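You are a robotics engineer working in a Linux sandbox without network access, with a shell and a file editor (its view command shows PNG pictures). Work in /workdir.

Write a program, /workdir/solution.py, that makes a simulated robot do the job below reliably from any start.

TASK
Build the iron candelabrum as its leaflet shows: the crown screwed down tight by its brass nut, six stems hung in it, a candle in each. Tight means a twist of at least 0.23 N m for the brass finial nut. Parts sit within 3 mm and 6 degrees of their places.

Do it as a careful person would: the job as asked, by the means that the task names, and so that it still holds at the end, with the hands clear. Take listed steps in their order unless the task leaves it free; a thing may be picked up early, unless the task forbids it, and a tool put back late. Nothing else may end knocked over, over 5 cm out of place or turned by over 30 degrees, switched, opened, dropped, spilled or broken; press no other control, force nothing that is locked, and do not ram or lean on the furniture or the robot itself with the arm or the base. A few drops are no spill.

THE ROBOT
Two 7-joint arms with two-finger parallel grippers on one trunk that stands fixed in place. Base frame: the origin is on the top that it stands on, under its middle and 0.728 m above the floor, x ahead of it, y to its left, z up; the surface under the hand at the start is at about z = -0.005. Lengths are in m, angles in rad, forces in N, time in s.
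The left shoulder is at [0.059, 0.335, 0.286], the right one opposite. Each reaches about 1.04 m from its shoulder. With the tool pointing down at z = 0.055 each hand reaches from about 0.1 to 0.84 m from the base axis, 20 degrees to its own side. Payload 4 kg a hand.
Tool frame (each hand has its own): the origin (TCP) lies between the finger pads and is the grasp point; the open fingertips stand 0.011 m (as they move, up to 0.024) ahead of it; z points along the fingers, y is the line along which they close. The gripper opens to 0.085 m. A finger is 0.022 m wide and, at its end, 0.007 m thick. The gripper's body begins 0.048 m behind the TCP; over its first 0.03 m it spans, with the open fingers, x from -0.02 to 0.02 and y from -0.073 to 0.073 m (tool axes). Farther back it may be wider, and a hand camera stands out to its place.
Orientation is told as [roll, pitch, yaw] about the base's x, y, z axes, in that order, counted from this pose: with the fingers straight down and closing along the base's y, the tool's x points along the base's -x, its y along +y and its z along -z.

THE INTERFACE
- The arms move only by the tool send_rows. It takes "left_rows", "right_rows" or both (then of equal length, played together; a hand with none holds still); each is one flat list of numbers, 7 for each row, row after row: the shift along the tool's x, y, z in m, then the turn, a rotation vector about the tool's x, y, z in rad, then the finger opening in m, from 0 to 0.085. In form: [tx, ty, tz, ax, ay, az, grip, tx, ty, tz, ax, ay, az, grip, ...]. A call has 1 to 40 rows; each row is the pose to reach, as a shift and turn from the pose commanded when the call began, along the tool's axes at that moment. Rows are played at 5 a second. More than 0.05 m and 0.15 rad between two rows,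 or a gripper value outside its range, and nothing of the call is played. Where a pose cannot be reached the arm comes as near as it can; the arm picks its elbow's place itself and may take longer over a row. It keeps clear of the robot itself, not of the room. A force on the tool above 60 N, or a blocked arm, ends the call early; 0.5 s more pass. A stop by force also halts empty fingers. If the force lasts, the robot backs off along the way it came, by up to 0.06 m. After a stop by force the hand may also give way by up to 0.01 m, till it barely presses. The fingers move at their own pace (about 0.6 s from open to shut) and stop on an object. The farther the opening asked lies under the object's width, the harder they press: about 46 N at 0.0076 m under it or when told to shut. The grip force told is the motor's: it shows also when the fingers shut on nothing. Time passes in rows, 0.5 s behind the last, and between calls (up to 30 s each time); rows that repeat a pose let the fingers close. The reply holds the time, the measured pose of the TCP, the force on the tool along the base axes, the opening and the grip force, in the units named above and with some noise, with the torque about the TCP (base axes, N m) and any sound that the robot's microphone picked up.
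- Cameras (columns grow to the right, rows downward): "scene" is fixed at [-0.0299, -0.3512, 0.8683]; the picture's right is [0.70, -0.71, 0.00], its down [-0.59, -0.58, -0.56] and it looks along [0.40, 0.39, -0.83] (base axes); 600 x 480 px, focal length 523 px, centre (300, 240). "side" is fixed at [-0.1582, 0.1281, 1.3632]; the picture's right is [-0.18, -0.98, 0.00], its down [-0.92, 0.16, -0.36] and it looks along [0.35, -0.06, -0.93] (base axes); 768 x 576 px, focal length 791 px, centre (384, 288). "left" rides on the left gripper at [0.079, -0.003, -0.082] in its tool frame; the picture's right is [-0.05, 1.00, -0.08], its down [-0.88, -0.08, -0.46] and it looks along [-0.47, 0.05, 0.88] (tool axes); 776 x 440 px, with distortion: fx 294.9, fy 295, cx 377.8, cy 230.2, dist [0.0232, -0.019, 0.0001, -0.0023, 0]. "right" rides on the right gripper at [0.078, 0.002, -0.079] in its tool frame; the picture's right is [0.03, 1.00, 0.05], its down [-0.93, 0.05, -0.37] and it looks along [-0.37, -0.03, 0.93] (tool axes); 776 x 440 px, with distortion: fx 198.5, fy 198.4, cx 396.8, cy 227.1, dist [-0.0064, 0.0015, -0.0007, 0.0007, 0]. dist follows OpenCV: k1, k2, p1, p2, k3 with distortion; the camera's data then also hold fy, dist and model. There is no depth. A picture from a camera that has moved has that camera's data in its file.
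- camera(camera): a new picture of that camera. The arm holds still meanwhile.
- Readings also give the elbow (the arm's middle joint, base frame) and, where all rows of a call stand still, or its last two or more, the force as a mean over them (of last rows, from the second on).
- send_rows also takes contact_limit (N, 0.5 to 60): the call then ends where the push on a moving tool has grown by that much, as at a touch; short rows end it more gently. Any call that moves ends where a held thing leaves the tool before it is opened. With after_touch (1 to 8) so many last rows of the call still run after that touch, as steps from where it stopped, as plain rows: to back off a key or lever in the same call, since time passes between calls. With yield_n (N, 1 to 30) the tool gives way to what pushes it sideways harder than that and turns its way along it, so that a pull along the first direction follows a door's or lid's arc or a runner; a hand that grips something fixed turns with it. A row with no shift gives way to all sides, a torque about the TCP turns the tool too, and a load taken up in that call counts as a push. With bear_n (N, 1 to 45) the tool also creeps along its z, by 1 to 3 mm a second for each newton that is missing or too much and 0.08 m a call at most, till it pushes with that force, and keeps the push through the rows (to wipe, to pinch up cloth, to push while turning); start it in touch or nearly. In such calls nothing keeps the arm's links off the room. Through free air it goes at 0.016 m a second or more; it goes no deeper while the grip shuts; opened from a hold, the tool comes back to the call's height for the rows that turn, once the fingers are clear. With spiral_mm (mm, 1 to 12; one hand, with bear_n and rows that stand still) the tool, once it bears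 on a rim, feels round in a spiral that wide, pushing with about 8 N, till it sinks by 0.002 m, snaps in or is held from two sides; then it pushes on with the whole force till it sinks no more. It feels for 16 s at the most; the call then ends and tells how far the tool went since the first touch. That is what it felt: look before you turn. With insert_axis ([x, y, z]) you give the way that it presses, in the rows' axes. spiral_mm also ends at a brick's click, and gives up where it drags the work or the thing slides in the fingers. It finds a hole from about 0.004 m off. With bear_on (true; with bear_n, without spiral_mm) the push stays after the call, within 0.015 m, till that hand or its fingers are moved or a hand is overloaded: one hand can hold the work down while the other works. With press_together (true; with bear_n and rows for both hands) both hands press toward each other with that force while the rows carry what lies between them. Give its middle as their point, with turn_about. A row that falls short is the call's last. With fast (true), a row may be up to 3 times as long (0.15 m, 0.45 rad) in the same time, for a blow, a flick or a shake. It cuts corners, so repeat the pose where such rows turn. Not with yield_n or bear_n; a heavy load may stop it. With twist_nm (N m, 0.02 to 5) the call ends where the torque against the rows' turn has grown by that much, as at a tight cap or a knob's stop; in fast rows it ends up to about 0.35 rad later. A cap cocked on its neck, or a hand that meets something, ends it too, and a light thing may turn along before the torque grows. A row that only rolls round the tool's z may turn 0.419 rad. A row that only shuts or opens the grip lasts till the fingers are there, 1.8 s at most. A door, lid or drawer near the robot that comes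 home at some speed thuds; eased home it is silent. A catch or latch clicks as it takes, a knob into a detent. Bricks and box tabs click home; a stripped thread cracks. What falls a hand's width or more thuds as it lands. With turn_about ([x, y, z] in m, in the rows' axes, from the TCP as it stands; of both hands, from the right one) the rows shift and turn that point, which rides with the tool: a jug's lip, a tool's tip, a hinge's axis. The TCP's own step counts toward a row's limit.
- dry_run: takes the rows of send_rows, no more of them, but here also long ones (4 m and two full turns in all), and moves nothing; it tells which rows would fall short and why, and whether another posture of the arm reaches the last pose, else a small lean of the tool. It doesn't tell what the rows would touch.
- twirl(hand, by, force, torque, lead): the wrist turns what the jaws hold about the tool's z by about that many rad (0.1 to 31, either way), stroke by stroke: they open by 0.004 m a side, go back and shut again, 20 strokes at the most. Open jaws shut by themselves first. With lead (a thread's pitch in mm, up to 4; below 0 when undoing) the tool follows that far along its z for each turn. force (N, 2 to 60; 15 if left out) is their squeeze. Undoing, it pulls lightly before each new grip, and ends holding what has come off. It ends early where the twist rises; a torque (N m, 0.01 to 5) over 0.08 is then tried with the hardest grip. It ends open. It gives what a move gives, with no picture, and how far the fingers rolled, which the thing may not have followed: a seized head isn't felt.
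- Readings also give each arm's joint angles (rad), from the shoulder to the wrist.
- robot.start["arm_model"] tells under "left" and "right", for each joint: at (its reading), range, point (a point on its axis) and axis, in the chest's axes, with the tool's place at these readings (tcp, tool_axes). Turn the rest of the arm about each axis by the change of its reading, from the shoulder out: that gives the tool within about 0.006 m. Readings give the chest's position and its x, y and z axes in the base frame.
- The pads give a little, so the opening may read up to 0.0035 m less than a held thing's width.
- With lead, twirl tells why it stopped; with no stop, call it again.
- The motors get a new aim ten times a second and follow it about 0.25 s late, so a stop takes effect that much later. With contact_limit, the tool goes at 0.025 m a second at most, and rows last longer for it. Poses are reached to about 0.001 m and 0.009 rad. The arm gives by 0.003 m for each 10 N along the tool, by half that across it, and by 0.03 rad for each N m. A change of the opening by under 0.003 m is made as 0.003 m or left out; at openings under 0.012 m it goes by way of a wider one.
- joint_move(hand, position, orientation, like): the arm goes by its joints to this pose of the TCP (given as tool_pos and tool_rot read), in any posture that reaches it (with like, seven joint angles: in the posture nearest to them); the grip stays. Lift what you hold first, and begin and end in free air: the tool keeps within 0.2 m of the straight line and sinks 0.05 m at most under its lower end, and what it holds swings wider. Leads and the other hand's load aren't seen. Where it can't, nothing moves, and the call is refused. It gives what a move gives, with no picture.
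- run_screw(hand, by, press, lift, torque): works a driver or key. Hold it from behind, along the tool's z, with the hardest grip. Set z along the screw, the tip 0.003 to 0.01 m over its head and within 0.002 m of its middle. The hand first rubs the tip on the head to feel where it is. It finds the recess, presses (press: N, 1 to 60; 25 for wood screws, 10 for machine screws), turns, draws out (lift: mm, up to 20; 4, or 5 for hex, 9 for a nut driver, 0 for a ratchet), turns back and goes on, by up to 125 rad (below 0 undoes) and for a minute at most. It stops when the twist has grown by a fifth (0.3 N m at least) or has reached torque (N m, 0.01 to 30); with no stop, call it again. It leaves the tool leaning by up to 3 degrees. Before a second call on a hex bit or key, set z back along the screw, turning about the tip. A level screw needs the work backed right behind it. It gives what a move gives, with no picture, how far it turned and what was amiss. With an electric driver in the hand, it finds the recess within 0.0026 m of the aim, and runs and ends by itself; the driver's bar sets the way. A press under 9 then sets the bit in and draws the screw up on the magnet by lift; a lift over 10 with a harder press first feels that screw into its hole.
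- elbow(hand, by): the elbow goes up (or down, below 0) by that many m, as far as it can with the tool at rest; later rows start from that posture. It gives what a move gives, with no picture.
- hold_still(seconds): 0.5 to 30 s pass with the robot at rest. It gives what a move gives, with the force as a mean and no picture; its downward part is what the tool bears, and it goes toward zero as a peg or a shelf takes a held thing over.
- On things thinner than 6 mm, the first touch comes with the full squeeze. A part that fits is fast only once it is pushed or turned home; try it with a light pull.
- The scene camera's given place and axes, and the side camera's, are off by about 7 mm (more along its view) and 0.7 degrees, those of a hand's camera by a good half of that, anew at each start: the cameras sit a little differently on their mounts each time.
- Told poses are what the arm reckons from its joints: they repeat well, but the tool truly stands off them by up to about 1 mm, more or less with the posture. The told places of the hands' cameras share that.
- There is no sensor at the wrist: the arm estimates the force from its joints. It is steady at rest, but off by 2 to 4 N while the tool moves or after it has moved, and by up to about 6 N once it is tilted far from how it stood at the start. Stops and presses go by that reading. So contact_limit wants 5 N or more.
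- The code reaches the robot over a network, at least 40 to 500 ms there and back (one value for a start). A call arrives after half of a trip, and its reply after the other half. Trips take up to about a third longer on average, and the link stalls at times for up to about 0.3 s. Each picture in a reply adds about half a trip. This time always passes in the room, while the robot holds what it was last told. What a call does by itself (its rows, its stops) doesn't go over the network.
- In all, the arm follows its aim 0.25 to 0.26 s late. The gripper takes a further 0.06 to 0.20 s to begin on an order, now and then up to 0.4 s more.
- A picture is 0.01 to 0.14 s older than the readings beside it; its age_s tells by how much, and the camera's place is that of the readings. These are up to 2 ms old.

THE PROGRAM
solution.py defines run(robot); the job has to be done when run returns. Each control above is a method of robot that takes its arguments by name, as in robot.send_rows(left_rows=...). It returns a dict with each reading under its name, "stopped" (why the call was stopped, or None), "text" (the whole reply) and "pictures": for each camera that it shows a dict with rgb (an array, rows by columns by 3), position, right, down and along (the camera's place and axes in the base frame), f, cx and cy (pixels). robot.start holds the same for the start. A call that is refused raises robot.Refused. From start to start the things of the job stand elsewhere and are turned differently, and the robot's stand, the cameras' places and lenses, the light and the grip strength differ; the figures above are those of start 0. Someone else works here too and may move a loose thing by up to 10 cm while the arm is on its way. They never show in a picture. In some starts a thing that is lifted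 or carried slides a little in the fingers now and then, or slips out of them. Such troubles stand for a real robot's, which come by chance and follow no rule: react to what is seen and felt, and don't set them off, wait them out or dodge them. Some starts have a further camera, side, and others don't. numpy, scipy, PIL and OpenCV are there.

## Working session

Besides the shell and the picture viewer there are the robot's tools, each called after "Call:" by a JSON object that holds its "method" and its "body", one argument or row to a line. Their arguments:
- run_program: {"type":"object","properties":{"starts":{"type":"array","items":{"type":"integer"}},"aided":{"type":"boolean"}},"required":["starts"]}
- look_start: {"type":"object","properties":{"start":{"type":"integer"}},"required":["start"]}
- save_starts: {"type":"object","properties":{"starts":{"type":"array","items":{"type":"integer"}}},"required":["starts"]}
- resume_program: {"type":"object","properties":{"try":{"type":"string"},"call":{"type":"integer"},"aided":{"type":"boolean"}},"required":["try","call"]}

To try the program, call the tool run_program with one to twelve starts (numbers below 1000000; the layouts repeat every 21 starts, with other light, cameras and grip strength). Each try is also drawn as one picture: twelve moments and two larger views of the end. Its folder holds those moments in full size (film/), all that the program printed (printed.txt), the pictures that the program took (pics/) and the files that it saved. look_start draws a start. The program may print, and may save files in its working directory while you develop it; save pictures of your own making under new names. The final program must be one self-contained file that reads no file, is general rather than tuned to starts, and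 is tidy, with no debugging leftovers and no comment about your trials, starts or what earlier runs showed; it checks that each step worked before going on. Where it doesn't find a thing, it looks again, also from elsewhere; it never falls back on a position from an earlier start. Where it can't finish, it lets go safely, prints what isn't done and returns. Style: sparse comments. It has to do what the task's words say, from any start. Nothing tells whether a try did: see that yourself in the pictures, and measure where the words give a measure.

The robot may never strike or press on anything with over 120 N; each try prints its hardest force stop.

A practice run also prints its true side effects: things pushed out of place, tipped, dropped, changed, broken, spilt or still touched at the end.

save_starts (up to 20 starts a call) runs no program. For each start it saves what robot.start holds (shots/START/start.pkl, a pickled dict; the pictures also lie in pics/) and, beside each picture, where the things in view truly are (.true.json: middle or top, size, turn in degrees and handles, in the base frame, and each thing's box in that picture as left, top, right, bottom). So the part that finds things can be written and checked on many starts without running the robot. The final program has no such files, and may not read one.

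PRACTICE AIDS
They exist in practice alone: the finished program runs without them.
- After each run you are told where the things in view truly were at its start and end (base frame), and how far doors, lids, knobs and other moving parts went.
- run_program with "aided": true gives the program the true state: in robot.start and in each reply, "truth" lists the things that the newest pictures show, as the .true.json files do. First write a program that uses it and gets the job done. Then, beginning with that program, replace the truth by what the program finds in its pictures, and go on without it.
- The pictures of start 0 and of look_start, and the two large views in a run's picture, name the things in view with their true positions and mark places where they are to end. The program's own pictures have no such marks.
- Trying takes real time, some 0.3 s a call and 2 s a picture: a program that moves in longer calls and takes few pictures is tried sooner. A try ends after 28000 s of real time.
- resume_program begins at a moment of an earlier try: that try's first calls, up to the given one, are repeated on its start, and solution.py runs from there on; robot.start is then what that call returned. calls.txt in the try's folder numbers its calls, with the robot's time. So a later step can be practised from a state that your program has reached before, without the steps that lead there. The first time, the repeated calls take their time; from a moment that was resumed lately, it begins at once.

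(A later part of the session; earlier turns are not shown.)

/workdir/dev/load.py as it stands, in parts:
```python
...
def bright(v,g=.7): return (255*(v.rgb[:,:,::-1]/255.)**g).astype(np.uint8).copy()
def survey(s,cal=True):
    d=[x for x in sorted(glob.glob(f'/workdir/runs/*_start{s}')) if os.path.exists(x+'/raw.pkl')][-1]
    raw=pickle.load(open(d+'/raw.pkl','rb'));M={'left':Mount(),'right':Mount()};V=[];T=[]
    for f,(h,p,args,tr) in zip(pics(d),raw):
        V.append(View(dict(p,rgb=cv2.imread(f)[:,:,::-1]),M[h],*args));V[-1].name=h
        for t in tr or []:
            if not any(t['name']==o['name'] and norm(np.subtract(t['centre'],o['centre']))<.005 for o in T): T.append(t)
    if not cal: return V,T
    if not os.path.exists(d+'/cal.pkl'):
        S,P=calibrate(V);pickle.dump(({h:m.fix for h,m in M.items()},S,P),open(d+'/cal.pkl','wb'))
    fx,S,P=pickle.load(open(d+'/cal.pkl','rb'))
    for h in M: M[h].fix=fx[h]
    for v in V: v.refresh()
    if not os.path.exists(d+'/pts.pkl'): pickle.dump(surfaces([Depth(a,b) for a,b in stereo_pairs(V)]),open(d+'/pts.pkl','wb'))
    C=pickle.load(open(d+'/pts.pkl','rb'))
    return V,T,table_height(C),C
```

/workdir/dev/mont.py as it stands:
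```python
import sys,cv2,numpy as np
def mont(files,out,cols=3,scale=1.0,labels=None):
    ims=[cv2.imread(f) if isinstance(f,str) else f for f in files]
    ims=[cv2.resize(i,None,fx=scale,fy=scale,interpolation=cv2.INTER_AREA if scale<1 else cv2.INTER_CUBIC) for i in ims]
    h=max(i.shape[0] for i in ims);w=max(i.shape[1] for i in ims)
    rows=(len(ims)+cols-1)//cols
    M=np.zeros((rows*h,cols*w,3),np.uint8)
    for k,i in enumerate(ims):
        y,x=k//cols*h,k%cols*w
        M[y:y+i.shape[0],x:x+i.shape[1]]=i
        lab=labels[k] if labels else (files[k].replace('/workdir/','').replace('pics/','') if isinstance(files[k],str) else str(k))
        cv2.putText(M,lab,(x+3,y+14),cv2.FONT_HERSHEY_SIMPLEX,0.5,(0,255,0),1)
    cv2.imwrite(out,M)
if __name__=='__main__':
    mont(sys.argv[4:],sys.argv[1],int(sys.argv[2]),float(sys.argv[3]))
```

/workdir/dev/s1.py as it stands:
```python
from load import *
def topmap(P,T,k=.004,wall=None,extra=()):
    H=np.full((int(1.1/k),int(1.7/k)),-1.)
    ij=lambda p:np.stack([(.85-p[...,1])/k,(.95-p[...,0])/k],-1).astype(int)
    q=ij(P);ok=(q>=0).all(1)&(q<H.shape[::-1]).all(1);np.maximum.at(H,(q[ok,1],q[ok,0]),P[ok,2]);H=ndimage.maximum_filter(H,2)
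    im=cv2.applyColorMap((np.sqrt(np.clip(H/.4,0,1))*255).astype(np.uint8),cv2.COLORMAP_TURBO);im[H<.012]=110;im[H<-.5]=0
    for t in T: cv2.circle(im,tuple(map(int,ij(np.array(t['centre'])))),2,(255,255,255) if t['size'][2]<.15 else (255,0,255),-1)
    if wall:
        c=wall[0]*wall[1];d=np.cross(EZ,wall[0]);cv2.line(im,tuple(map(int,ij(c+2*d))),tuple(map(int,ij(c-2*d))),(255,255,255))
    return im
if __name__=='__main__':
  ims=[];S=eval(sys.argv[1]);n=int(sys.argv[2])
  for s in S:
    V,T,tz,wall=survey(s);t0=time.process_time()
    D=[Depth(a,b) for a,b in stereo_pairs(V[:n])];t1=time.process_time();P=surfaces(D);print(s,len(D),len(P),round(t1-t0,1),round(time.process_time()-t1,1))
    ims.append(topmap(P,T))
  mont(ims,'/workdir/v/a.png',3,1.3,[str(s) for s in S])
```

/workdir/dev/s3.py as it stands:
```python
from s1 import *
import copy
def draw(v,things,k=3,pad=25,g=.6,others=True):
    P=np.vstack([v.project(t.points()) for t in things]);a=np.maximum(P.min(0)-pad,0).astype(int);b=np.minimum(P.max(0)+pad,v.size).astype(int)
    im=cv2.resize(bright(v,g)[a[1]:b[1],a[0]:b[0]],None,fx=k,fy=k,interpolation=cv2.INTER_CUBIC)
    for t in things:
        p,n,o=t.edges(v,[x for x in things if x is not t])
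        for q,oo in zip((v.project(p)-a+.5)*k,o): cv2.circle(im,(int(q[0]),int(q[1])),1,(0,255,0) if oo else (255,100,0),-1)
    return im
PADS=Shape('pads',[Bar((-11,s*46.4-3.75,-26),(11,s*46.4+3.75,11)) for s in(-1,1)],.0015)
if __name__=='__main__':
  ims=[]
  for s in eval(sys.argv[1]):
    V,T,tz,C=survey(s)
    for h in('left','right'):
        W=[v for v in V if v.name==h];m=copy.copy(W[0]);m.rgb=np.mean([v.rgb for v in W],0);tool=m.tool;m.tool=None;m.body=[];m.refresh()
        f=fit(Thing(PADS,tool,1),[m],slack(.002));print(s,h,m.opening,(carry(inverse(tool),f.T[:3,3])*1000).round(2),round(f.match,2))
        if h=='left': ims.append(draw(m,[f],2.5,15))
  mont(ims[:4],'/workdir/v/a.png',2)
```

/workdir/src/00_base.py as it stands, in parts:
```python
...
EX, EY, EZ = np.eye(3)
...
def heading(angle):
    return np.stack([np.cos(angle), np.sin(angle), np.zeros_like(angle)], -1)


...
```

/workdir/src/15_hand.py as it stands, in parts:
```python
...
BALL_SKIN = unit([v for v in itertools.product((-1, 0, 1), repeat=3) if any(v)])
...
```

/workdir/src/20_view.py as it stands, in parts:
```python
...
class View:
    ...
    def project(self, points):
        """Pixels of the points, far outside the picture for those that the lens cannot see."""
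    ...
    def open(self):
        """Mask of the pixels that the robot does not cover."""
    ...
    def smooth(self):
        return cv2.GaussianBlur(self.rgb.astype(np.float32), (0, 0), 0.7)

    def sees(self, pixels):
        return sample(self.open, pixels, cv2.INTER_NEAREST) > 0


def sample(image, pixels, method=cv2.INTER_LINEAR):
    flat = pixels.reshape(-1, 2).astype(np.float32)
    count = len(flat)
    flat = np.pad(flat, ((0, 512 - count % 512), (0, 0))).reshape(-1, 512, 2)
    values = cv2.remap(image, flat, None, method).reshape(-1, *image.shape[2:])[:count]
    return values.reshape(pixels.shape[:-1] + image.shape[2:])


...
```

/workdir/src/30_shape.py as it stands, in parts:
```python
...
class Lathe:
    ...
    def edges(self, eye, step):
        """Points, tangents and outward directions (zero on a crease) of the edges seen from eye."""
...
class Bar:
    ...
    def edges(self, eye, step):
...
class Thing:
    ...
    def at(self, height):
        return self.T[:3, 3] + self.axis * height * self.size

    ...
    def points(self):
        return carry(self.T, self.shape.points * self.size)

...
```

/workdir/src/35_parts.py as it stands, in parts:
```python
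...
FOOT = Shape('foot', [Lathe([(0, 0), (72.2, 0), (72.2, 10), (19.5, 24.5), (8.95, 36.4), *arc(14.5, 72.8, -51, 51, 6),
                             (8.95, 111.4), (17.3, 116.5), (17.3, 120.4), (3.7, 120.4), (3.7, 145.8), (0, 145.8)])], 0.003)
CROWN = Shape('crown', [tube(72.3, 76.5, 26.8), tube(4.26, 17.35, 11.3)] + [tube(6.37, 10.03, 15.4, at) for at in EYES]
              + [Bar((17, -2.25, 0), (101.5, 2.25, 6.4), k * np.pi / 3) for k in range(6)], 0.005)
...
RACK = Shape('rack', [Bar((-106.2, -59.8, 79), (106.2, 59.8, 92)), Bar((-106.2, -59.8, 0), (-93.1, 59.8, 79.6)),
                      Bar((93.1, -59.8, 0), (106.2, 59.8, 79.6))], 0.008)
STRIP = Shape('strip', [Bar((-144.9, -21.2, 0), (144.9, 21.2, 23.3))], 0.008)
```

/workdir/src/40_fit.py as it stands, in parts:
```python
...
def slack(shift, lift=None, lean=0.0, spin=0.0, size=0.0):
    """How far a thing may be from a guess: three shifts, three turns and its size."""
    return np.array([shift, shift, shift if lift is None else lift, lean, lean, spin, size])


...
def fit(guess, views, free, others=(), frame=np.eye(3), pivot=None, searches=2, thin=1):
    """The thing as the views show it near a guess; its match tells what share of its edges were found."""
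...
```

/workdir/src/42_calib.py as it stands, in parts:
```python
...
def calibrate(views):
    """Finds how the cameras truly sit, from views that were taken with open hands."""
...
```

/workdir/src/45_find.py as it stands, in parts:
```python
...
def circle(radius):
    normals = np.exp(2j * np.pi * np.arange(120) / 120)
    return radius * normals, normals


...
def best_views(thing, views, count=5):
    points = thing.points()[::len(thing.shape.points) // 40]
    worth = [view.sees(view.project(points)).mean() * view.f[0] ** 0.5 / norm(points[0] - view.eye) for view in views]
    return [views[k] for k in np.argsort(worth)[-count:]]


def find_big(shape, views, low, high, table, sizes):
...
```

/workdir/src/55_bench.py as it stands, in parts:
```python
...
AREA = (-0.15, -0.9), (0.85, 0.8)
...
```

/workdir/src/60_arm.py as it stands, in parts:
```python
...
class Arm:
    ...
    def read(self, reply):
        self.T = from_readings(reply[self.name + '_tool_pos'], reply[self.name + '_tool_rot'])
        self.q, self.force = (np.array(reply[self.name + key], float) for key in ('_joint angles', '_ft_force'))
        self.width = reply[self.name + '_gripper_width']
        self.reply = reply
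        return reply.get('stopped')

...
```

Call:
{"method": "run_program", "body": {
  "starts": [10,4,7,17,12,22,15,6,19,14],
  "aided": true
}}

```text
start 10: the program ran to its end; ended at 124 s after 49 calls; force stops 0; side effects: none; picture: runs/013_start10/film.png
truly, at the start (base frame, m): candelabrum foot middle [0.279, 0.087, 0.068], turned -114.0 degrees; iron crown ring middle [0.47, 0.404, 0.008], turned -21.0 degrees; iron candle stem middle [0.209, -0.097, 0.065], turned -134.0 degrees; thin dinner candle middle [0.153, 0.015, 0.046], turned -134.0 degrees; iron candle stem middle [0.161, -0.147, 0.065], turned -134.0 degrees; thin dinner candle middle [0.119, -0.019, 0.046], turned -134.0 degrees; iron candle stem middle [0.055, -0.159, 0.012], turned 102.0 degrees; thin dinner candle middle [0.086, -0.054, 0.046], turned -134.0 degrees; iron candle stem middle [0.303, -0.215, 0.012], turned 57.0 degrees; thin dinner candle middle [0.052, -0.089, 0.046], turned -134.0 degrees; iron candle stem middle [0.211, -0.195, 0.065], turned -134.0 degrees; thin dinner candle middle [0.018, -0.124, 0.046], turned -134.0 degrees; iron candle stem middle [0.162, -0.246, 0.065], turned -134.0 degrees; thin dinner candle middle [-0.016, -0.159, 0.046], turned -134.0 degrees; brass finial nut middle [0.257, 0.302, 0.01], turned 144.0 degrees; candelabrum leaflet middle [0.606, 0.045, 0.14], turned -134.0 degrees
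truly, at the end (base frame, m): candelabrum foot middle [0.279, 0.087, 0.068], turned -114.0 degrees; iron crown ring middle [0.47, 0.404, 0.008], turned -21.0 degrees; iron candle stem middle [0.209, -0.097, 0.065], turned -134.0 degrees; thin dinner candle middle [0.153, 0.015, 0.046], turned -134.0 degrees; iron candle stem middle [0.161, -0.147, 0.065], turned -134.0 degrees; thin dinner candle middle [0.119, -0.019, 0.046], turned -134.0 degrees; iron candle stem middle [0.055, -0.159, 0.012], turned 102.0 degrees; thin dinner candle middle [0.086, -0.054, 0.046], turned -134.0 degrees; iron candle stem middle [0.303, -0.215, 0.012], turned 57.0 degrees; thin dinner candle middle [0.052, -0.089, 0.046], turned -134.0 degrees; iron candle stem middle [0.211, -0.195, 0.065], turned -134.0 degrees; thin dinner candle middle [0.018, -0.124, 0.046], turned -134.0 degrees; iron candle stem middle [0.162, -0.246, 0.065], turned -134.0 degrees; thin dinner candle middle [-0.016, -0.159, 0.046], turned -134.0 degrees; brass finial nut middle [0.257, 0.302, 0.01], turned 144.0 degrees

start 4: the program ran to its end; ended at 98 s after 48 calls; force stops 0; side effects: none; picture: runs/013_start4/film.png
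truly, at the start (base frame, m): candelabrum foot middle [0.334, -0.243, 0.068], turned -106.0 degrees; iron crown ring middle [0.216, 0.102, 0.009], turned 33.0 degrees; iron candle stem middle [0.378, -0.411, 0.065], turned -84.0 degrees; thin dinner candle middle [0.249, -0.383, 0.046], turned -84.0 degrees; iron candle stem middle [0.385, -0.479, 0.065], turned -84.0 degrees; thin dinner candle middle [0.254, -0.43, 0.046], turned -84.0 degrees; iron candle stem middle [0.384, -0.591, 0.065], turned 126.0 degrees; thin dinner candle middle [0.259, -0.478, 0.046], turned -84.0 degrees; iron candle stem middle [0.586, -0.412, 0.013], turned 93.0 degrees; thin dinner candle middle [0.264, -0.525, 0.046], turned -84.0 degrees; iron candle stem middle [0.453, -0.472, 0.065], turned -84.0 degrees; thin dinner candle middle [0.268, -0.572, 0.046], turned -84.0 degrees; iron candle stem middle [0.527, -0.572, 0.013], turned 167.0 degrees; thin dinner candle middle [0.273, -0.619, 0.046], turned -84.0 degrees; brass finial nut middle [0.274, -0.079, 0.011], turned 70.0 degrees; turned oak post middle [0.083, -0.876, 0.065], turned -84.0 degrees
truly, at the end (base frame, m): candelabrum foot middle [0.334, -0.243, 0.068], turned -106.0 degrees; iron crown ring middle [0.216, 0.102, 0.009], turned 33.0 degrees; iron candle stem middle [0.378, -0.411, 0.065], turned -84.0 degrees; thin dinner candle middle [0.249, -0.383, 0.046], turned -84.0 degrees; iron candle stem middle [0.385, -0.479, 0.065], turned -84.0 degrees; thin dinner candle middle [0.254, -0.43, 0.046], turned -84.0 degrees; iron candle stem middle [0.384, -0.591, 0.065], turned 126.0 degrees; thin dinner candle middle [0.259, -0.478, 0.046], turned -84.0 degrees; iron candle stem middle [0.586, -0.412, 0.013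], turned 93.0 degrees; thin dinner candle middle [0.264, -0.525, 0.046], turned -84.0 degrees; iron candle stem middle [0.453, -0.472, 0.065], turned -84.0 degrees; thin dinner candle middle [0.268, -0.572, 0.046], turned -84.0 degrees; iron candle stem middle [0.527, -0.572, 0.013], turned 167.0 degrees; thin dinner candle middle [0.273, -0.619, 0.046], turned -84.0 degrees; brass finial nut middle [0.274, -0.079, 0.011], turned 70.0 degrees; steel spittoon middle [0.044, -0.562, 0.072], turned -123.0 degrees

start 7: the program ran to its end; ended at 102 s after 47 calls; force stops 0; side effects: none; picture: runs/013_start7/film.png
truly, at the start (base frame, m): candelabrum foot middle [0.223, 0.016, 0.064], turned 53.0 degrees; iron crown ring middle [0.266, 0.275, 0.007], turned 177.0 degrees; iron candle stem middle [0.274, -0.198, 0.062], turned -96.0 degrees; thin dinner candle middle [0.158, -0.146, 0.043], turned -96.0 degrees; iron candle stem middle [0.267, -0.265, 0.062], turned -96.0 degrees; thin dinner candle middle [0.154, -0.193, 0.043], turned -96.0 degrees; iron candle stem middle [0.26, -0.333, 0.062], turned -96.0 degrees; thin dinner candle middle [0.149, -0.24, 0.043], turned -96.0 degrees; iron candle stem middle [0.341, -0.205, 0.062], turned -96.0 degrees; thin dinner candle middle [0.144, -0.286, 0.043], turned -96.0 degrees; iron candle stem middle [0.439, -0.287, 0.011], turned -148.0 degrees; thin dinner candle middle [0.139, -0.333, 0.043], turned -96.0 degrees; iron candle stem middle [0.328, -0.339, 0.062], turned -96.0 degrees; thin dinner candle middle [0.135, -0.379, 0.043], turned -96.0 degrees; brass finial nut middle [0.075, 0.163, 0.009], turned -67.0 degrees; opened syrah bottle middle [0.405, -0.449, 0.146], turned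 14.0 degrees
truly, at the end (base frame, m): candelabrum foot middle [0.223, 0.016, 0.064], turned 53.0 degrees; iron crown ring middle [0.266, 0.275, 0.007], turned 177.0 degrees; iron candle stem middle [0.274, -0.198, 0.062], turned -96.0 degrees; thin dinner candle middle [0.158, -0.146, 0.043], turned -96.0 degrees; iron candle stem middle [0.267, -0.265, 0.062], turned -96.0 degrees; thin dinner candle middle [0.154, -0.193, 0.043], turned -96.0 degrees; iron candle stem middle [0.26, -0.333, 0.062], turned -96.0 degrees; thin dinner candle middle [0.149, -0.24, 0.043], turned -96.0 degrees; iron candle stem middle [0.341, -0.205, 0.062], turned -96.0 degrees; thin dinner candle middle [0.144, -0.286, 0.043], turned -96.0 degrees; iron candle stem middle [0.439, -0.287, 0.011], turned -148.0 degrees; thin dinner candle middle [0.139, -0.333, 0.043], turned -96.0 degrees; iron candle stem middle [0.328, -0.339, 0.062], turned -96.0 degrees; thin dinner candle middle [0.135, -0.379, 0.043], turned -96.0 degrees; brass finial nut middle [0.075, 0.163, 0.009], turned -67.0 degrees; carafe middle [0.131, 0.54, 0.114], turned 106.0 degrees

start 17: the program ran to its end; ended at 119 s after 52 calls; force stops 0; side effects: none; picture: runs/013_start17/film.png
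truly, at the start (base frame, m): candelabrum foot middle [0.468, 0.014, 0.071], turned 161.0 degrees; iron crown ring middle [0.407, 0.33, 0.011], turned -94.0 degrees; iron candle stem middle [0.431, -0.112, 0.068], turned -94.0 degrees; thin dinner candle middle [0.304, -0.061, 0.049], turned -94.0 degrees; iron candle stem middle [0.335, -0.193, 0.028], turned -128.0 degrees; thin dinner candle middle [0.301, -0.11, 0.049], turned -94.0 degrees; iron candle stem middle [0.422, -0.251, 0.068], turned -94.0 degrees; thin dinner candle middle [0.295, -0.152, 0.05], turned -101.0 degrees; iron candle stem middle [0.5, -0.116, 0.068], turned -94.0 degrees; thin dinner candle middle [0.252, -0.228, 0.022], turned 12.0 degrees; iron candle stem middle [0.496, -0.186, 0.068], turned -94.0 degrees; thin dinner candle middle [0.291, -0.255, 0.049], turned -94.0 degrees; iron candle stem middle [0.491, -0.255, 0.068], turned -94.0 degrees; thin dinner candle middle [0.288, -0.303, 0.049], turned -94.0 degrees; brass finial nut middle [0.216, 0.259, 0.013], turned -107.0 degrees; candelabrum leaflet middle [0.663, 0.129, 0.117], turned -93.0 degrees
truly, at the end (base frame, m): candelabrum foot middle [0.468, 0.014, 0.071], turned 161.0 degrees; iron crown ring middle [0.407, 0.33, 0.011], turned -94.0 degrees; iron candle stem middle [0.431, -0.112, 0.068], turned -94.0 degrees; thin dinner candle middle [0.304, -0.061, 0.049], turned -94.0 degrees; iron candle stem middle [0.335, -0.193, 0.028], turned -128.0 degrees; thin dinner candle middle [0.301, -0.11, 0.049], turned -94.0 degrees; iron candle stem middle [0.422, -0.251, 0.068], turned -94.0 degrees; thin dinner candle middle [0.295, -0.152, 0.05], turned -101.0 degrees; iron candle stem middle [0.5, -0.116, 0.068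], turned -94.0 degrees; thin dinner candle middle [0.252, -0.228, 0.022], turned 12.0 degrees; iron candle stem middle [0.496, -0.186, 0.068], turned -94.0 degrees; thin dinner candle middle [0.291, -0.255, 0.049], turned -94.0 degrees; iron candle stem middle [0.491, -0.255, 0.068], turned -94.0 degrees; thin dinner candle middle [0.288, -0.303, 0.049], turned -94.0 degrees; brass finial nut middle [0.216, 0.259, 0.013], turned -107.0 degrees; small red wine bottle middle [0.293, -0.508, -0.007], turned 86.0 degrees

start 12: the program ran to its end; ended at 101 s after 47 calls; force stops 0; side effects: none; picture: runs/013_start12/film.png
truly, at the start (base frame, m): candelabrum foot middle [0.292, -0.113, 0.065], turned -88.0 degrees; iron crown ring middle [0.206, 0.161, 0.008], turned -177.0 degrees; iron candle stem middle [0.406, -0.299, 0.062], turned -88.0 degrees; thin dinner candle middle [0.277, -0.263, 0.044], turned -88.0 degrees; iron candle stem middle [0.408, -0.366, 0.062], turned -88.0 degrees; thin dinner candle middle [0.279, -0.309, 0.044], turned -88.0 degrees; iron candle stem middle [0.34, -0.458, 0.023], turned -99.0 degrees; thin dinner candle middle [0.28, -0.356, 0.044], turned -88.0 degrees; iron candle stem middle [0.557, -0.298, 0.011], turned 30.0 degrees; thin dinner candle middle [0.282, -0.403, 0.044], turned -88.0 degrees; iron candle stem middle [0.475, -0.363, 0.062], turned -88.0 degrees; thin dinner candle middle [0.273, -0.44, 0.047], turned -105.0 degrees; iron candle stem middle [0.477, -0.431, 0.062], turned -88.0 degrees; thin dinner candle middle [0.285, -0.496, 0.044], turned -88.0 degrees; brass finial nut middle [0.322, 0.01, 0.009], turned -26.0 degrees; candelabrum leaflet middle [0.544, 0.019, 0.122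], turned -81.0 degrees
truly, at the end (base frame, m): candelabrum foot middle [0.292, -0.113, 0.065], turned -88.0 degrees; iron crown ring middle [0.206, 0.161, 0.008], turned -177.0 degrees; iron candle stem middle [0.406, -0.299, 0.062], turned -88.0 degrees; thin dinner candle middle [0.277, -0.263, 0.044], turned -88.0 degrees; iron candle stem middle [0.408, -0.366, 0.062], turned -88.0 degrees; thin dinner candle middle [0.279, -0.309, 0.044], turned -88.0 degrees; iron candle stem middle [0.34, -0.458, 0.023], turned -99.0 degrees; thin dinner candle middle [0.28, -0.356, 0.044], turned -88.0 degrees; iron candle stem middle [0.557, -0.298, 0.011], turned 30.0 degrees; thin dinner candle middle [0.282, -0.403, 0.044], turned -88.0 degrees; iron candle stem middle [0.475, -0.363, 0.062], turned -88.0 degrees; thin dinner candle middle [0.273, -0.44, 0.047], turned -105.0 degrees; iron candle stem middle [0.477, -0.431, 0.062], turned -88.0 degrees; thin dinner candle middle [0.285, -0.496, 0.044], turned -88.0 degrees; brass finial nut middle [0.322, 0.01, 0.009], turned -26.0 degrees; carafe middle [0.63, -0.511, 0.114], turned 113.0 degrees

start 22: the program ran to its end; ended at 103 s after 47 calls; force stops 0; side effects: none; picture: runs/013_start22/film.png
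truly, at the start (base frame, m): candelabrum foot middle [0.186, -0.201, 0.069], turned 105.0 degrees; iron crown ring middle [0.212, 0.068, 0.011], turned -99.0 degrees; iron candle stem middle [0.41, -0.442, 0.066], turned -89.0 degrees; thin dinner candle middle [0.283, -0.404, 0.048], turned -89.0 degrees; iron candle stem middle [0.411, -0.51, 0.066], turned -89.0 degrees; thin dinner candle middle [0.284, -0.452, 0.048], turned -89.0 degrees; iron candle stem middle [0.412, -0.579, 0.066], turned -89.0 degrees; thin dinner candle middle [0.285, -0.499, 0.048], turned -89.0 degrees; iron candle stem middle [0.494, -0.398, 0.066], turned -154.0 degrees; thin dinner candle middle [0.286, -0.547, 0.048], turned -89.0 degrees; iron candle stem middle [0.48, -0.509, 0.066], turned -89.0 degrees; thin dinner candle middle [0.287, -0.594, 0.048], turned -89.0 degrees; iron candle stem middle [0.555, -0.588, 0.014], turned -4.0 degrees; thin dinner candle middle [0.288, -0.642, 0.048], turned -89.0 degrees; brass finial nut middle [0.39, -0.24, 0.012], turned -175.0 degrees; candelabrum leaflet middle [0.548, -0.14, 0.139], turned -88.0 degrees
truly, at the end (base frame, m): candelabrum foot middle [0.186, -0.201, 0.069], turned 105.0 degrees; iron crown ring middle [0.212, 0.068, 0.011], turned -99.0 degrees; iron candle stem middle [0.41, -0.442, 0.066], turned -89.0 degrees; thin dinner candle middle [0.283, -0.404, 0.048], turned -89.0 degrees; iron candle stem middle [0.411, -0.51, 0.066], turned -89.0 degrees; thin dinner candle middle [0.284, -0.452, 0.048], turned -89.0 degrees; iron candle stem middle [0.412, -0.579, 0.066], turned -89.0 degrees; thin dinner candle middle [0.285, -0.499, 0.048], turned -89.0 degrees; iron candle stem middle [0.494, -0.398,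 0.066], turned -154.0 degrees; thin dinner candle middle [0.286, -0.547, 0.048], turned -89.0 degrees; iron candle stem middle [0.48, -0.509, 0.066], turned -89.0 degrees; thin dinner candle middle [0.287, -0.594, 0.048], turned -89.0 degrees; iron candle stem middle [0.555, -0.588, 0.014], turned -4.0 degrees; thin dinner candle middle [0.288, -0.642, 0.048], turned -89.0 degrees; brass finial nut middle [0.39, -0.24, 0.012], turned -175.0 degrees; framed grape picture middle [0.123, -0.635, 0.078], turned -165.0 degrees

start 15: the program ran to its end; ended at 111 s after 48 calls; force stops 0; side effects: none; picture: runs/013_start15/film.png
truly, at the start (base frame, m): candelabrum foot middle [0.29, 0.122, 0.061], turned -127.0 degrees; iron crown ring middle [0.254, 0.385, 0.004], turned -81.0 degrees; iron candle stem middle [0.316, -0.081, 0.058], turned -85.0 degrees; thin dinner candle middle [0.194, -0.05, 0.04], turned -85.0 degrees; iron candle stem middle [0.321, -0.147, 0.058], turned -85.0 degrees; thin dinner candle middle [0.198, -0.097, 0.04], turned -85.0 degrees; iron candle stem middle [0.256, -0.253, 0.019], turned -85.0 degrees; thin dinner candle middle [0.202, -0.143, 0.04], turned -85.0 degrees; iron candle stem middle [0.456, -0.069, 0.008], turned -14.0 degrees; thin dinner candle middle [0.205, -0.189, 0.04], turned -85.0 degrees; iron candle stem middle [0.461, -0.137, 0.008], turned -77.0 degrees; thin dinner candle middle [0.202, -0.229, 0.042], turned -95.0 degrees; iron candle stem middle [0.448, -0.228, 0.008], turned -160.0 degrees; thin dinner candle middle [0.207, -0.288, 0.041], turned -58.0 degrees; brass finial nut middle [0.032, 0.166, 0.006], turned -73.0 degrees; candelabrum leaflet middle [0.491, 0.24,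 0.115], turned -82.0 degrees
truly, at the end (base frame, m): candelabrum foot middle [0.29, 0.122, 0.061], turned -127.0 degrees; iron crown ring middle [0.254, 0.385, 0.004], turned -81.0 degrees; iron candle stem middle [0.316, -0.081, 0.058], turned -85.0 degrees; thin dinner candle middle [0.194, -0.05, 0.04], turned -85.0 degrees; iron candle stem middle [0.321, -0.147, 0.058], turned -85.0 degrees; thin dinner candle middle [0.198, -0.097, 0.04], turned -85.0 degrees; iron candle stem middle [0.256, -0.253, 0.019], turned -85.0 degrees; thin dinner candle middle [0.202, -0.143, 0.04], turned -85.0 degrees; iron candle stem middle [0.456, -0.069, 0.008], turned -14.0 degrees; thin dinner candle middle [0.205, -0.189, 0.04], turned -85.0 degrees; iron candle stem middle [0.461, -0.137, 0.008], turned -77.0 degrees; thin dinner candle middle [0.202, -0.229, 0.042], turned -95.0 degrees; iron candle stem middle [0.448, -0.228, 0.008], turned -160.0 degrees; thin dinner candle middle [0.207, -0.288, 0.041], turned -58.0 degrees; brass finial nut middle [0.032, 0.166, 0.006], turned -73.0 degrees; turned oak post middle [0.03, -0.576, 0.056], turned -85.0 degrees

start 6: the program ran to its end; ended at 95 s after 48 calls; force stops 0; side effects: none; picture: runs/013_start6/film.png
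truly, at the start (base frame, m): candelabrum foot middle [0.411, 0.219, 0.065], turned -157.0 degrees; iron crown ring middle [0.26, 0.434, 0.007], turned -7.0 degrees; iron candle stem middle [0.433, -0.047, 0.062], turned -85.0 degrees; thin dinner candle middle [0.303, -0.017, 0.044], turned -85.0 degrees; iron candle stem middle [0.439, -0.115, 0.062], turned -85.0 degrees; thin dinner candle middle [0.307, -0.064, 0.044], turned -85.0 degrees; iron candle stem middle [0.444, -0.183, 0.062], turned -85.0 degrees; thin dinner candle middle [0.312, -0.111, 0.044], turned -85.0 degrees; iron candle stem middle [0.501, -0.041, 0.062], turned -85.0 degrees; thin dinner candle middle [0.316, -0.159, 0.044], turned -85.0 degrees; iron candle stem middle [0.586, -0.081, 0.01], turned 32.0 degrees; thin dinner candle middle [0.32, -0.206, 0.044], turned -85.0 degrees; iron candle stem middle [0.546, -0.202, 0.062], turned -33.0 degrees; thin dinner candle middle [0.324, -0.253, 0.044], turned -85.0 degrees; brass finial nut middle [0.182, 0.147, 0.009], turned -117.0 degrees; candelabrum leaflet middle [0.615, 0.27, 0.114], turned -83.0 degrees
truly, at the end (base frame, m): candelabrum foot middle [0.411, 0.219, 0.065], turned -157.0 degrees; iron crown ring middle [0.26, 0.434, 0.007], turned -7.0 degrees; iron candle stem middle [0.433, -0.047, 0.062], turned -85.0 degrees; thin dinner candle middle [0.303, -0.017, 0.044], turned -85.0 degrees; iron candle stem middle [0.439, -0.115, 0.062], turned -85.0 degrees; thin dinner candle middle [0.307, -0.064, 0.044], turned -85.0 degrees; iron candle stem middle [0.444, -0.183, 0.062], turned -85.0 degrees; thin dinner candle middle [0.312, -0.111, 0.044], turned -85.0 degrees; iron candle stem middle [0.501, -0.041, 0.062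], turned -85.0 degrees; thin dinner candle middle [0.316, -0.159, 0.044], turned -85.0 degrees; iron candle stem middle [0.586, -0.081, 0.01], turned 32.0 degrees; thin dinner candle middle [0.32, -0.206, 0.044], turned -85.0 degrees; iron candle stem middle [0.546, -0.202, 0.062], turned -33.0 degrees; thin dinner candle middle [0.324, -0.253, 0.044], turned -85.0 degrees; brass finial nut middle [0.182, 0.147, 0.009], turned -117.0 degrees; turned oak post middle [0.161, -0.605, 0.068], turned -85.0 degrees

start 19: the program ran to its end; ended at 126 s after 52 calls; force stops 0; side effects: none; picture: runs/013_start19/film.png
truly, at the start (base frame, m): candelabrum foot middle [0.34, 0.012, 0.064], turned 45.0 degrees; iron crown ring middle [0.262, 0.334, 0.005], turned -14.0 degrees; iron candle stem middle [0.346, -0.147, 0.009], turned 168.0 degrees; thin dinner candle middle [0.292, -0.118, 0.043], turned -90.0 degrees; iron candle stem middle [0.422, -0.228, 0.062], turned -90.0 degrees; thin dinner candle middle [0.292, -0.166, 0.043], turned -90.0 degrees; iron candle stem middle [0.422, -0.297, 0.062], turned -90.0 degrees; thin dinner candle middle [0.292, -0.214, 0.043], turned -90.0 degrees; iron candle stem middle [0.491, -0.159, 0.062], turned -90.0 degrees; thin dinner candle middle [0.293, -0.262, 0.043], turned -90.0 degrees; iron candle stem middle [0.491, -0.227, 0.062], turned -90.0 degrees; thin dinner candle middle [0.293, -0.309, 0.043], turned -90.0 degrees; iron candle stem middle [0.545, -0.275, 0.009], turned 162.0 degrees; thin dinner candle middle [0.293, -0.357, 0.043], turned -90.0 degrees; brass finial nut middle [0.33, 0.181, 0.007], turned -27.0 degrees; opened syrah bottle middle [0.662, -0.406, 0.146], turned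 21.0 degrees
truly, at the end (base frame, m): candelabrum foot middle [0.34, 0.012, 0.064], turned 45.0 degrees; iron crown ring middle [0.262, 0.334, 0.005], turned -14.0 degrees; iron candle stem middle [0.346, -0.147, 0.009], turned 168.0 degrees; thin dinner candle middle [0.292, -0.118, 0.043], turned -90.0 degrees; iron candle stem middle [0.422, -0.228, 0.062], turned -90.0 degrees; thin dinner candle middle [0.292, -0.166, 0.043], turned -90.0 degrees; iron candle stem middle [0.422, -0.297, 0.062], turned -90.0 degrees; thin dinner candle middle [0.292, -0.214, 0.043], turned -90.0 degrees; iron candle stem middle [0.491, -0.159, 0.062], turned -90.0 degrees; thin dinner candle middle [0.293, -0.262, 0.043], turned -90.0 degrees; iron candle stem middle [0.491, -0.227, 0.062], turned -90.0 degrees; thin dinner candle middle [0.293, -0.309, 0.043], turned -90.0 degrees; iron candle stem middle [0.545, -0.275, 0.009], turned 162.0 degrees; thin dinner candle middle [0.293, -0.357, 0.043], turned -90.0 degrees; brass finial nut middle [0.33, 0.181, 0.007], turned -27.0 degrees; ice bucket middle [0.079, 0.625, 0.085], turned -44.0 degrees

start 14: the program ran to its end; ended at 104 s after 48 calls; force stops 0; side effects: none; picture: runs/013_start14/film.png
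truly, at the start (base frame, m): candelabrum foot middle [0.333, 0.028, 0.061], turned 8.0 degrees; iron crown ring middle [0.329, 0.368, 0.005], turned -74.0 degrees; iron candle stem middle [0.338, -0.112, 0.058], turned -94.0 degrees; thin dinner candle middle [0.217, -0.066, 0.04], turned -94.0 degrees; iron candle stem middle [0.333, -0.177, 0.058], turned -94.0 degrees; thin dinner candle middle [0.214, -0.111, 0.04], turned -94.0 degrees; iron candle stem middle [0.329, -0.242, 0.058], turned -94.0 degrees; thin dinner candle middle [0.211, -0.156, 0.04], turned -94.0 degrees; iron candle stem middle [0.403, -0.116, 0.058], turned -94.0 degrees; thin dinner candle middle [0.208, -0.201, 0.04], turned -94.0 degrees; iron candle stem middle [0.472, -0.17, 0.009], turned -136.0 degrees; thin dinner candle middle [0.205, -0.246, 0.04], turned -94.0 degrees; iron candle stem middle [0.535, -0.24, 0.009], turned -29.0 degrees; thin dinner candle middle [0.202, -0.291, 0.04], turned -94.0 degrees; brass finial nut middle [0.129, 0.177, 0.007], turned -29.0 degrees; opened merlot bottle middle [0.454, -0.375, 0.147], turned -15.0 degrees
truly, at the end (base frame, m): candelabrum foot middle [0.333, 0.028, 0.061], turned 8.0 degrees; iron crown ring middle [0.329, 0.368, 0.005], turned -74.0 degrees; iron candle stem middle [0.338, -0.112, 0.058], turned -94.0 degrees; thin dinner candle middle [0.217, -0.066, 0.04], turned -94.0 degrees; iron candle stem middle [0.333, -0.177, 0.058], turned -94.0 degrees; thin dinner candle middle [0.214, -0.111, 0.04], turned -94.0 degrees; iron candle stem middle [0.329, -0.242, 0.058], turned -94.0 degrees; thin dinner candle middle [0.211, -0.156, 0.04], turned -94.0 degrees; iron candle stem middle [0.403, -0.116, 0.058], turned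 -94.0 degrees; thin dinner candle middle [0.208, -0.201, 0.04], turned -94.0 degrees; iron candle stem middle [0.472, -0.17, 0.009], turned -136.0 degrees; thin dinner candle middle [0.205, -0.246, 0.04], turned -94.0 degrees; iron candle stem middle [0.535, -0.24, 0.009], turned -29.0 degrees; thin dinner candle middle [0.202, -0.291, 0.04], turned -94.0 degrees; brass finial nut middle [0.129, 0.177, 0.007], turned -29.0 degrees; opened merlot bottle middle [0.454, -0.375, 0.147], turned -15.0 degrees
```

```bash
cd /workdir; sort -k3 -n /tmp/mem.log | tail -1; for s in 10 4 7 17 12 22 15 6 19 14; do echo $s $(grep -vE "^(left|right) " runs/013_start$s/printed.txt | sed 's/ \+/ /g; s/(array.*//g; s/Tue Jan 5//; s/2027//' | cut -c1-130); done
cd dev && python3 - <<'EOF'
p='load.py';s=open(p).read()
s=s.replace("S,P=calibrate(V);pickle.dump(({h:m.fix for h,m in M.items()},S,P)","calibrate(V);pickle.dump(({h:m.fix for h,m in M.items()},0,0)");open(p,'w').write(s)
EOF
cat > s5.py <<'EOF'
from s3 import *
ims=[];S=[10,4,7,17,12,22,15,6,19,14]
for s in S:
    V,T=survey(s,False);c=np.mean([t['centre'] for t in T if 'candle' in t['name']],0)
    v=max(V[16:],key=lambda v:sum(v.sees(v.project(np.array([t['centre']])))[0]*(1+2*(t['tilt']>5)) for t in T if 'candle' in t['name']));ims.append(bright(v)[:330,130:650])
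mont(ims[:9],'/workdir/v/a.png',3,1,[str(s) for s in S])
EOF
python3 s5.py
```

```text
11:05:17 41 1716
10 11:04:18 ## [0.75, 0.58, 0.62, 0.65] 11:06:13 15.959618653 224.888
4 11:04:46 ## [0.74, 0.55, 0.64, 0.64] 11:06:23 15.706748772 224.3
7 11:04:40 ## [0.75, 0.63, 0.69, 0.78] 11:06:23 15.638392585 223.888
17 11:04:02 ## [0.64, 0.67, 0.65, 0.59] 11:05:55 16.539416076 228.412
12 11:03:50 ## [0.77, 0.59, 0.67, 0.65] 11:05:20 16.419136275 224.0
22 11:04:09 ## [0.8, 0.68, 0.6, 0.7] 11:05:58 16.542847316 223.888
15 11:04:11 ## [0.74, 0.59, 0.65, 0.52] 11:06:01 16.843572435 224.2
6 11:04:36 ## [0.75, 0.63, 0.69, 0.7] 11:06:08 15.766287632 224.76
19 11:04:33 ## [0.76, 0.64, 0.72, 0.71] 11:06:27 15.982018041 223.828
14 11:04:02 ## [0.73, 0.63, 0.66, 0.75] 11:05:38 16.096381155 223.6
```

View /workdir/v/a.png

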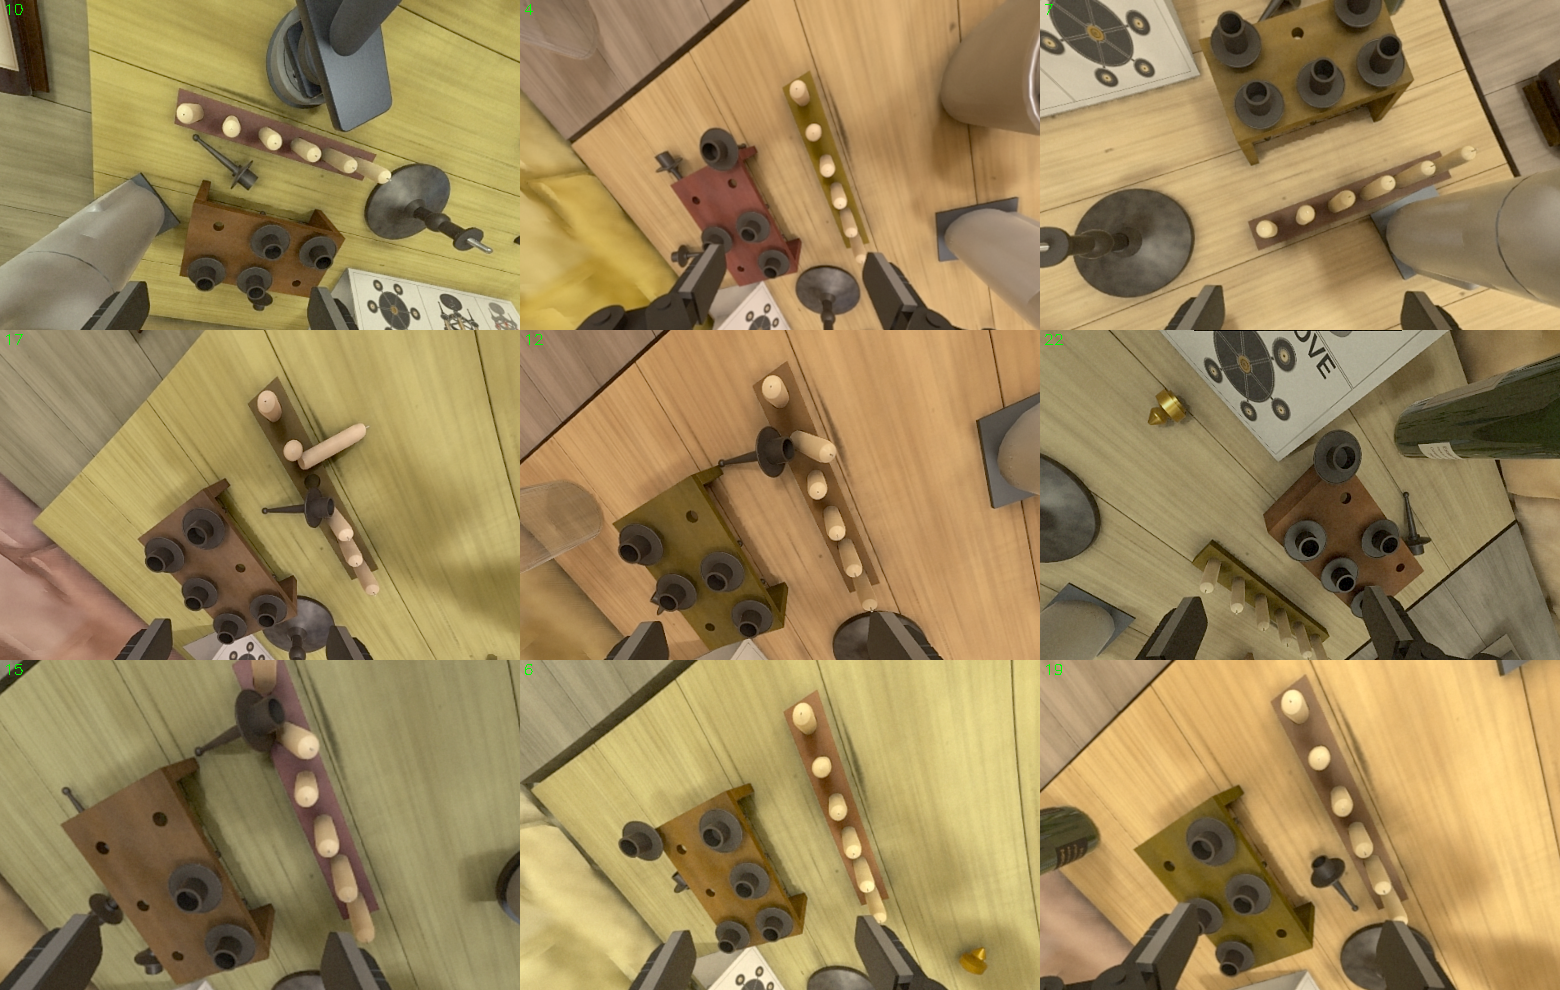

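```bash
cd /workdir/dev && cat >> load.py <<'EOF'
ALL=[10,4,7,17,12,22,15,6,19,14]
def scene(s):
    V,T,tz,C=survey(s);d=[x for x in sorted(glob.glob(f'/workdir/runs/*_start{s}')) if os.path.exists(x+'/raw.pkl')][-1]
    if not os.path.exists(d+'/big.pkl'):
        F=find_big(FOOT,V,*AREA,tz,np.arange(.88,1.13,.03));B=[F]+[find_big(k,V,*AREA,tz,[F.size]) for k in(CROWN,RACK,STRIP)]
        pickle.dump([(b.T,b.size,b.match) for b in B],open(d+'/big.pkl','wb'))
    return V,T,tz,C,[Thing(k,*x) for k,x in zip((FOOT,CROWN,RACK,STRIP),pickle.load(open(d+'/big.pkl','rb')))]
def draw(v,things,k=3,pad=25,g=.6,others=()):
    P=np.vstack([v.project(t.points()) for t in things]);a=np.clip(P.min(0)-pad,0,np.array(v.size)-9).astype(int);b=np.clip(P.max(0)+pad,9,v.size).astype(int)
    im=cv2.resize(bright(v,g)[a[1]:b[1],a[0]:b[0]],None,fx=k,fy=k,interpolation=cv2.INTER_CUBIC)
    for t in things:
        p,n,o=t.edges(v,[x for x in list(things)+list(others) if x is not t])
        for q,oo in zip((v.project(p)-a+.5)*k,o): cv2.circle(im,(int(q[0]),int(q[1])),1,(0,255,0) if oo else (255,100,0),-1)
    return im
EOF
cat > s6.py <<'EOF'
from load import *
def ft(c): c=np.log(c+6.);return np.stack([c.mean(-1),c[...,0]-c[...,1],c[...,1]-c[...,2]],-1)
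for s in eval(sys.argv[1]):
    V,T,tz,C,B=scene(s);g=lambda n:[t for t in T if t['name']==n]
    nut=g('brass finial nut')[0];N=np.array(nut['centre'])+BALL_SKIN*.006
    St=np.vstack([np.array(t['centre'])+EZ*.035+BALL_SKIN*(.015,.015,0) for t in g('iron candle stem') if t['tilt']<3]);Tb=B[0].at(0)+heading(np.arange(20.))*.1
    F2=[fit(x,best_views(x,V,10),slack(.001,.002,0,.01,.01),searches=1) for x in B]
    print(s,'tilt',nut['tilt'],'z true',round(1000*(g('candelabrum foot')[0]['centre'][2]-.0729*B[0].size),1),round(tz*1000,1),np.round([x.T[2,3]*1000 for x in F2],1),np.round([B[0].size]+[x.size for x in F2],3))
    for h in('right',):
        f=lambda P:[ft(sample(v.smooth(),v.project(P)))[v.sees(v.project(P))] for v in V if v.name==h]
        print('   ',*[np.median(np.vstack(f(P)),0).round(2) for P in(St,N,Tb)],'sd',np.vstack(f(N)).std(0).round(2),np.round([np.median(x[:,0]) for x in f(Tb) if len(x)>12],1))
EOF
(python3 s6.py "ALL[:5]" > /tmp/a.txt &  python3 s6.py "ALL[5:]" > /tmp/b.txt; wait); cat /tmp/a.txt /tmp/b.txt
```

```text
10 tilt 90 z true -5.0 -2.8 [-4.7 -5.2 -4.1 -4.5] [1.001 1.002 1.004 1.001 0.999]
    [3.54 0.08 0.24] [4.2  0.34 1.4 ] [4.75 0.11 0.78] sd [0.31 0.05 0.26] [4.8 4.8 4.7 4.8 4.7 4.7 4.8 4.8 4.7 4.7 4.8 4.8 4.7 4.7]
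4 tilt 90 z true -3.7 -3.8 [-4.4 -6.1 -4.2 -4.7] [0.983 0.982 0.987 0.98  0.982]
    [3.5  0.23 0.25] [4.27 0.42 1.12] [4.83 0.3  0.53] sd [0.31 0.07 0.26] [4.8 4.9 4.9 4.8 4.8 4.9 4.8 4.8 4.9 4.9 4.9 4.9 4.8 4.8]
7 tilt 90 z true -6.7 -5.5 [-5.2 -7.1 -4.7 -5.1] [0.97  0.965 0.971 0.965 0.966]
    [3.47 0.15 0.28] [4.19 0.32 1.24] [4.95 0.21 0.48] sd [0.46 0.09 0.57] [5.  4.8 5.  4.9 5.  5.  4.9 5.  5.  5. ]
17 tilt 90 z true -2.2 -2.6 [-2.7 -2.3 -3.1 -4.3] [1.004 1.004 1.004 1.005 1.005]
    [3.29 0.19 0.2 ] [4.06 0.41 1.14] [4.59 0.12 0.62] sd [0.42 0.09 0.3 ] [4.6 4.6 4.6 4.4 4.6 4.7 4.8 4.7 4.7 4.7 4.5]
12 tilt 90 z true -5.2 -2.0 [-2.9 -2.8 -4.3 -4.6] [0.963 0.962 0.963 0.963 0.963]
    [3.25 0.25 0.28] [3.87 0.54 1.37] [4.78 0.35 0.55] sd [0.43 0.1  0.34] [4.8 4.8 4.8 4.8 4.8 4.8 4.7 4.8 4.7 4.8 4.8 4.8]
22 tilt 90 z true -2.7 -2.2 [-2.6 -3.7 -2.3 -3.2] [0.984 0.983 0.985 0.983 0.983]
    [3.09 0.11 0.26] [3.72 0.35 1.29] [4.71 0.13 0.46] sd [0.42 0.08 0.26] [4.7 4.6 4.7 4.9 4.7 4.7 4.8 4.7]
15 tilt 90 z true -8.9 -9.3 [ -8.  -10.1  -8.4  -8.6] [0.958 0.957 0.961 0.958 0.958]
    [3.38 0.29 0.17] [3.86 0.56 1.  ] [4.5  0.26 0.41] sd [0.36 0.09 0.23] [4.3 4.6 4.5 4.6]
6 tilt 90 z true -6.2 -7.0 [-5.6 -7.3 -6.9 -6.6] [0.977 0.976 0.982 0.981 0.979]
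    [3.49 0.24 0.23] [3.65 0.52 1.77] [4.8  0.2  0.46] sd [0.35 0.07 0.44] [4.9 4.7 4.9 4.6 4.8 4.8]
19 tilt 90 z true -8.1 -6.8 [-7.3 -8.6 -7.3 -7.7] [0.989 0.989 0.991 0.988 0.989]
    [3.22 0.23 0.23] [3.83 0.49 1.19] [4.71 0.34 0.48] sd [0.4  0.11 0.32] [4.7 4.8 4.7 4.6 4.7 4.7 4.7 4.6 4.7 4.8]
14 tilt 90 z true -6.9 -6.7 [-6.8 -7.4 -6.9 -7.9] [0.932 0.933 0.936 0.933 0.934]
    [3.56 0.13 0.24] [3.64 0.45 1.45] [4.63 0.18 0.63] sd [0.3  0.07 0.26] [4.6 4.7 4.2 4.5 4.6 4.7 4.7]
```

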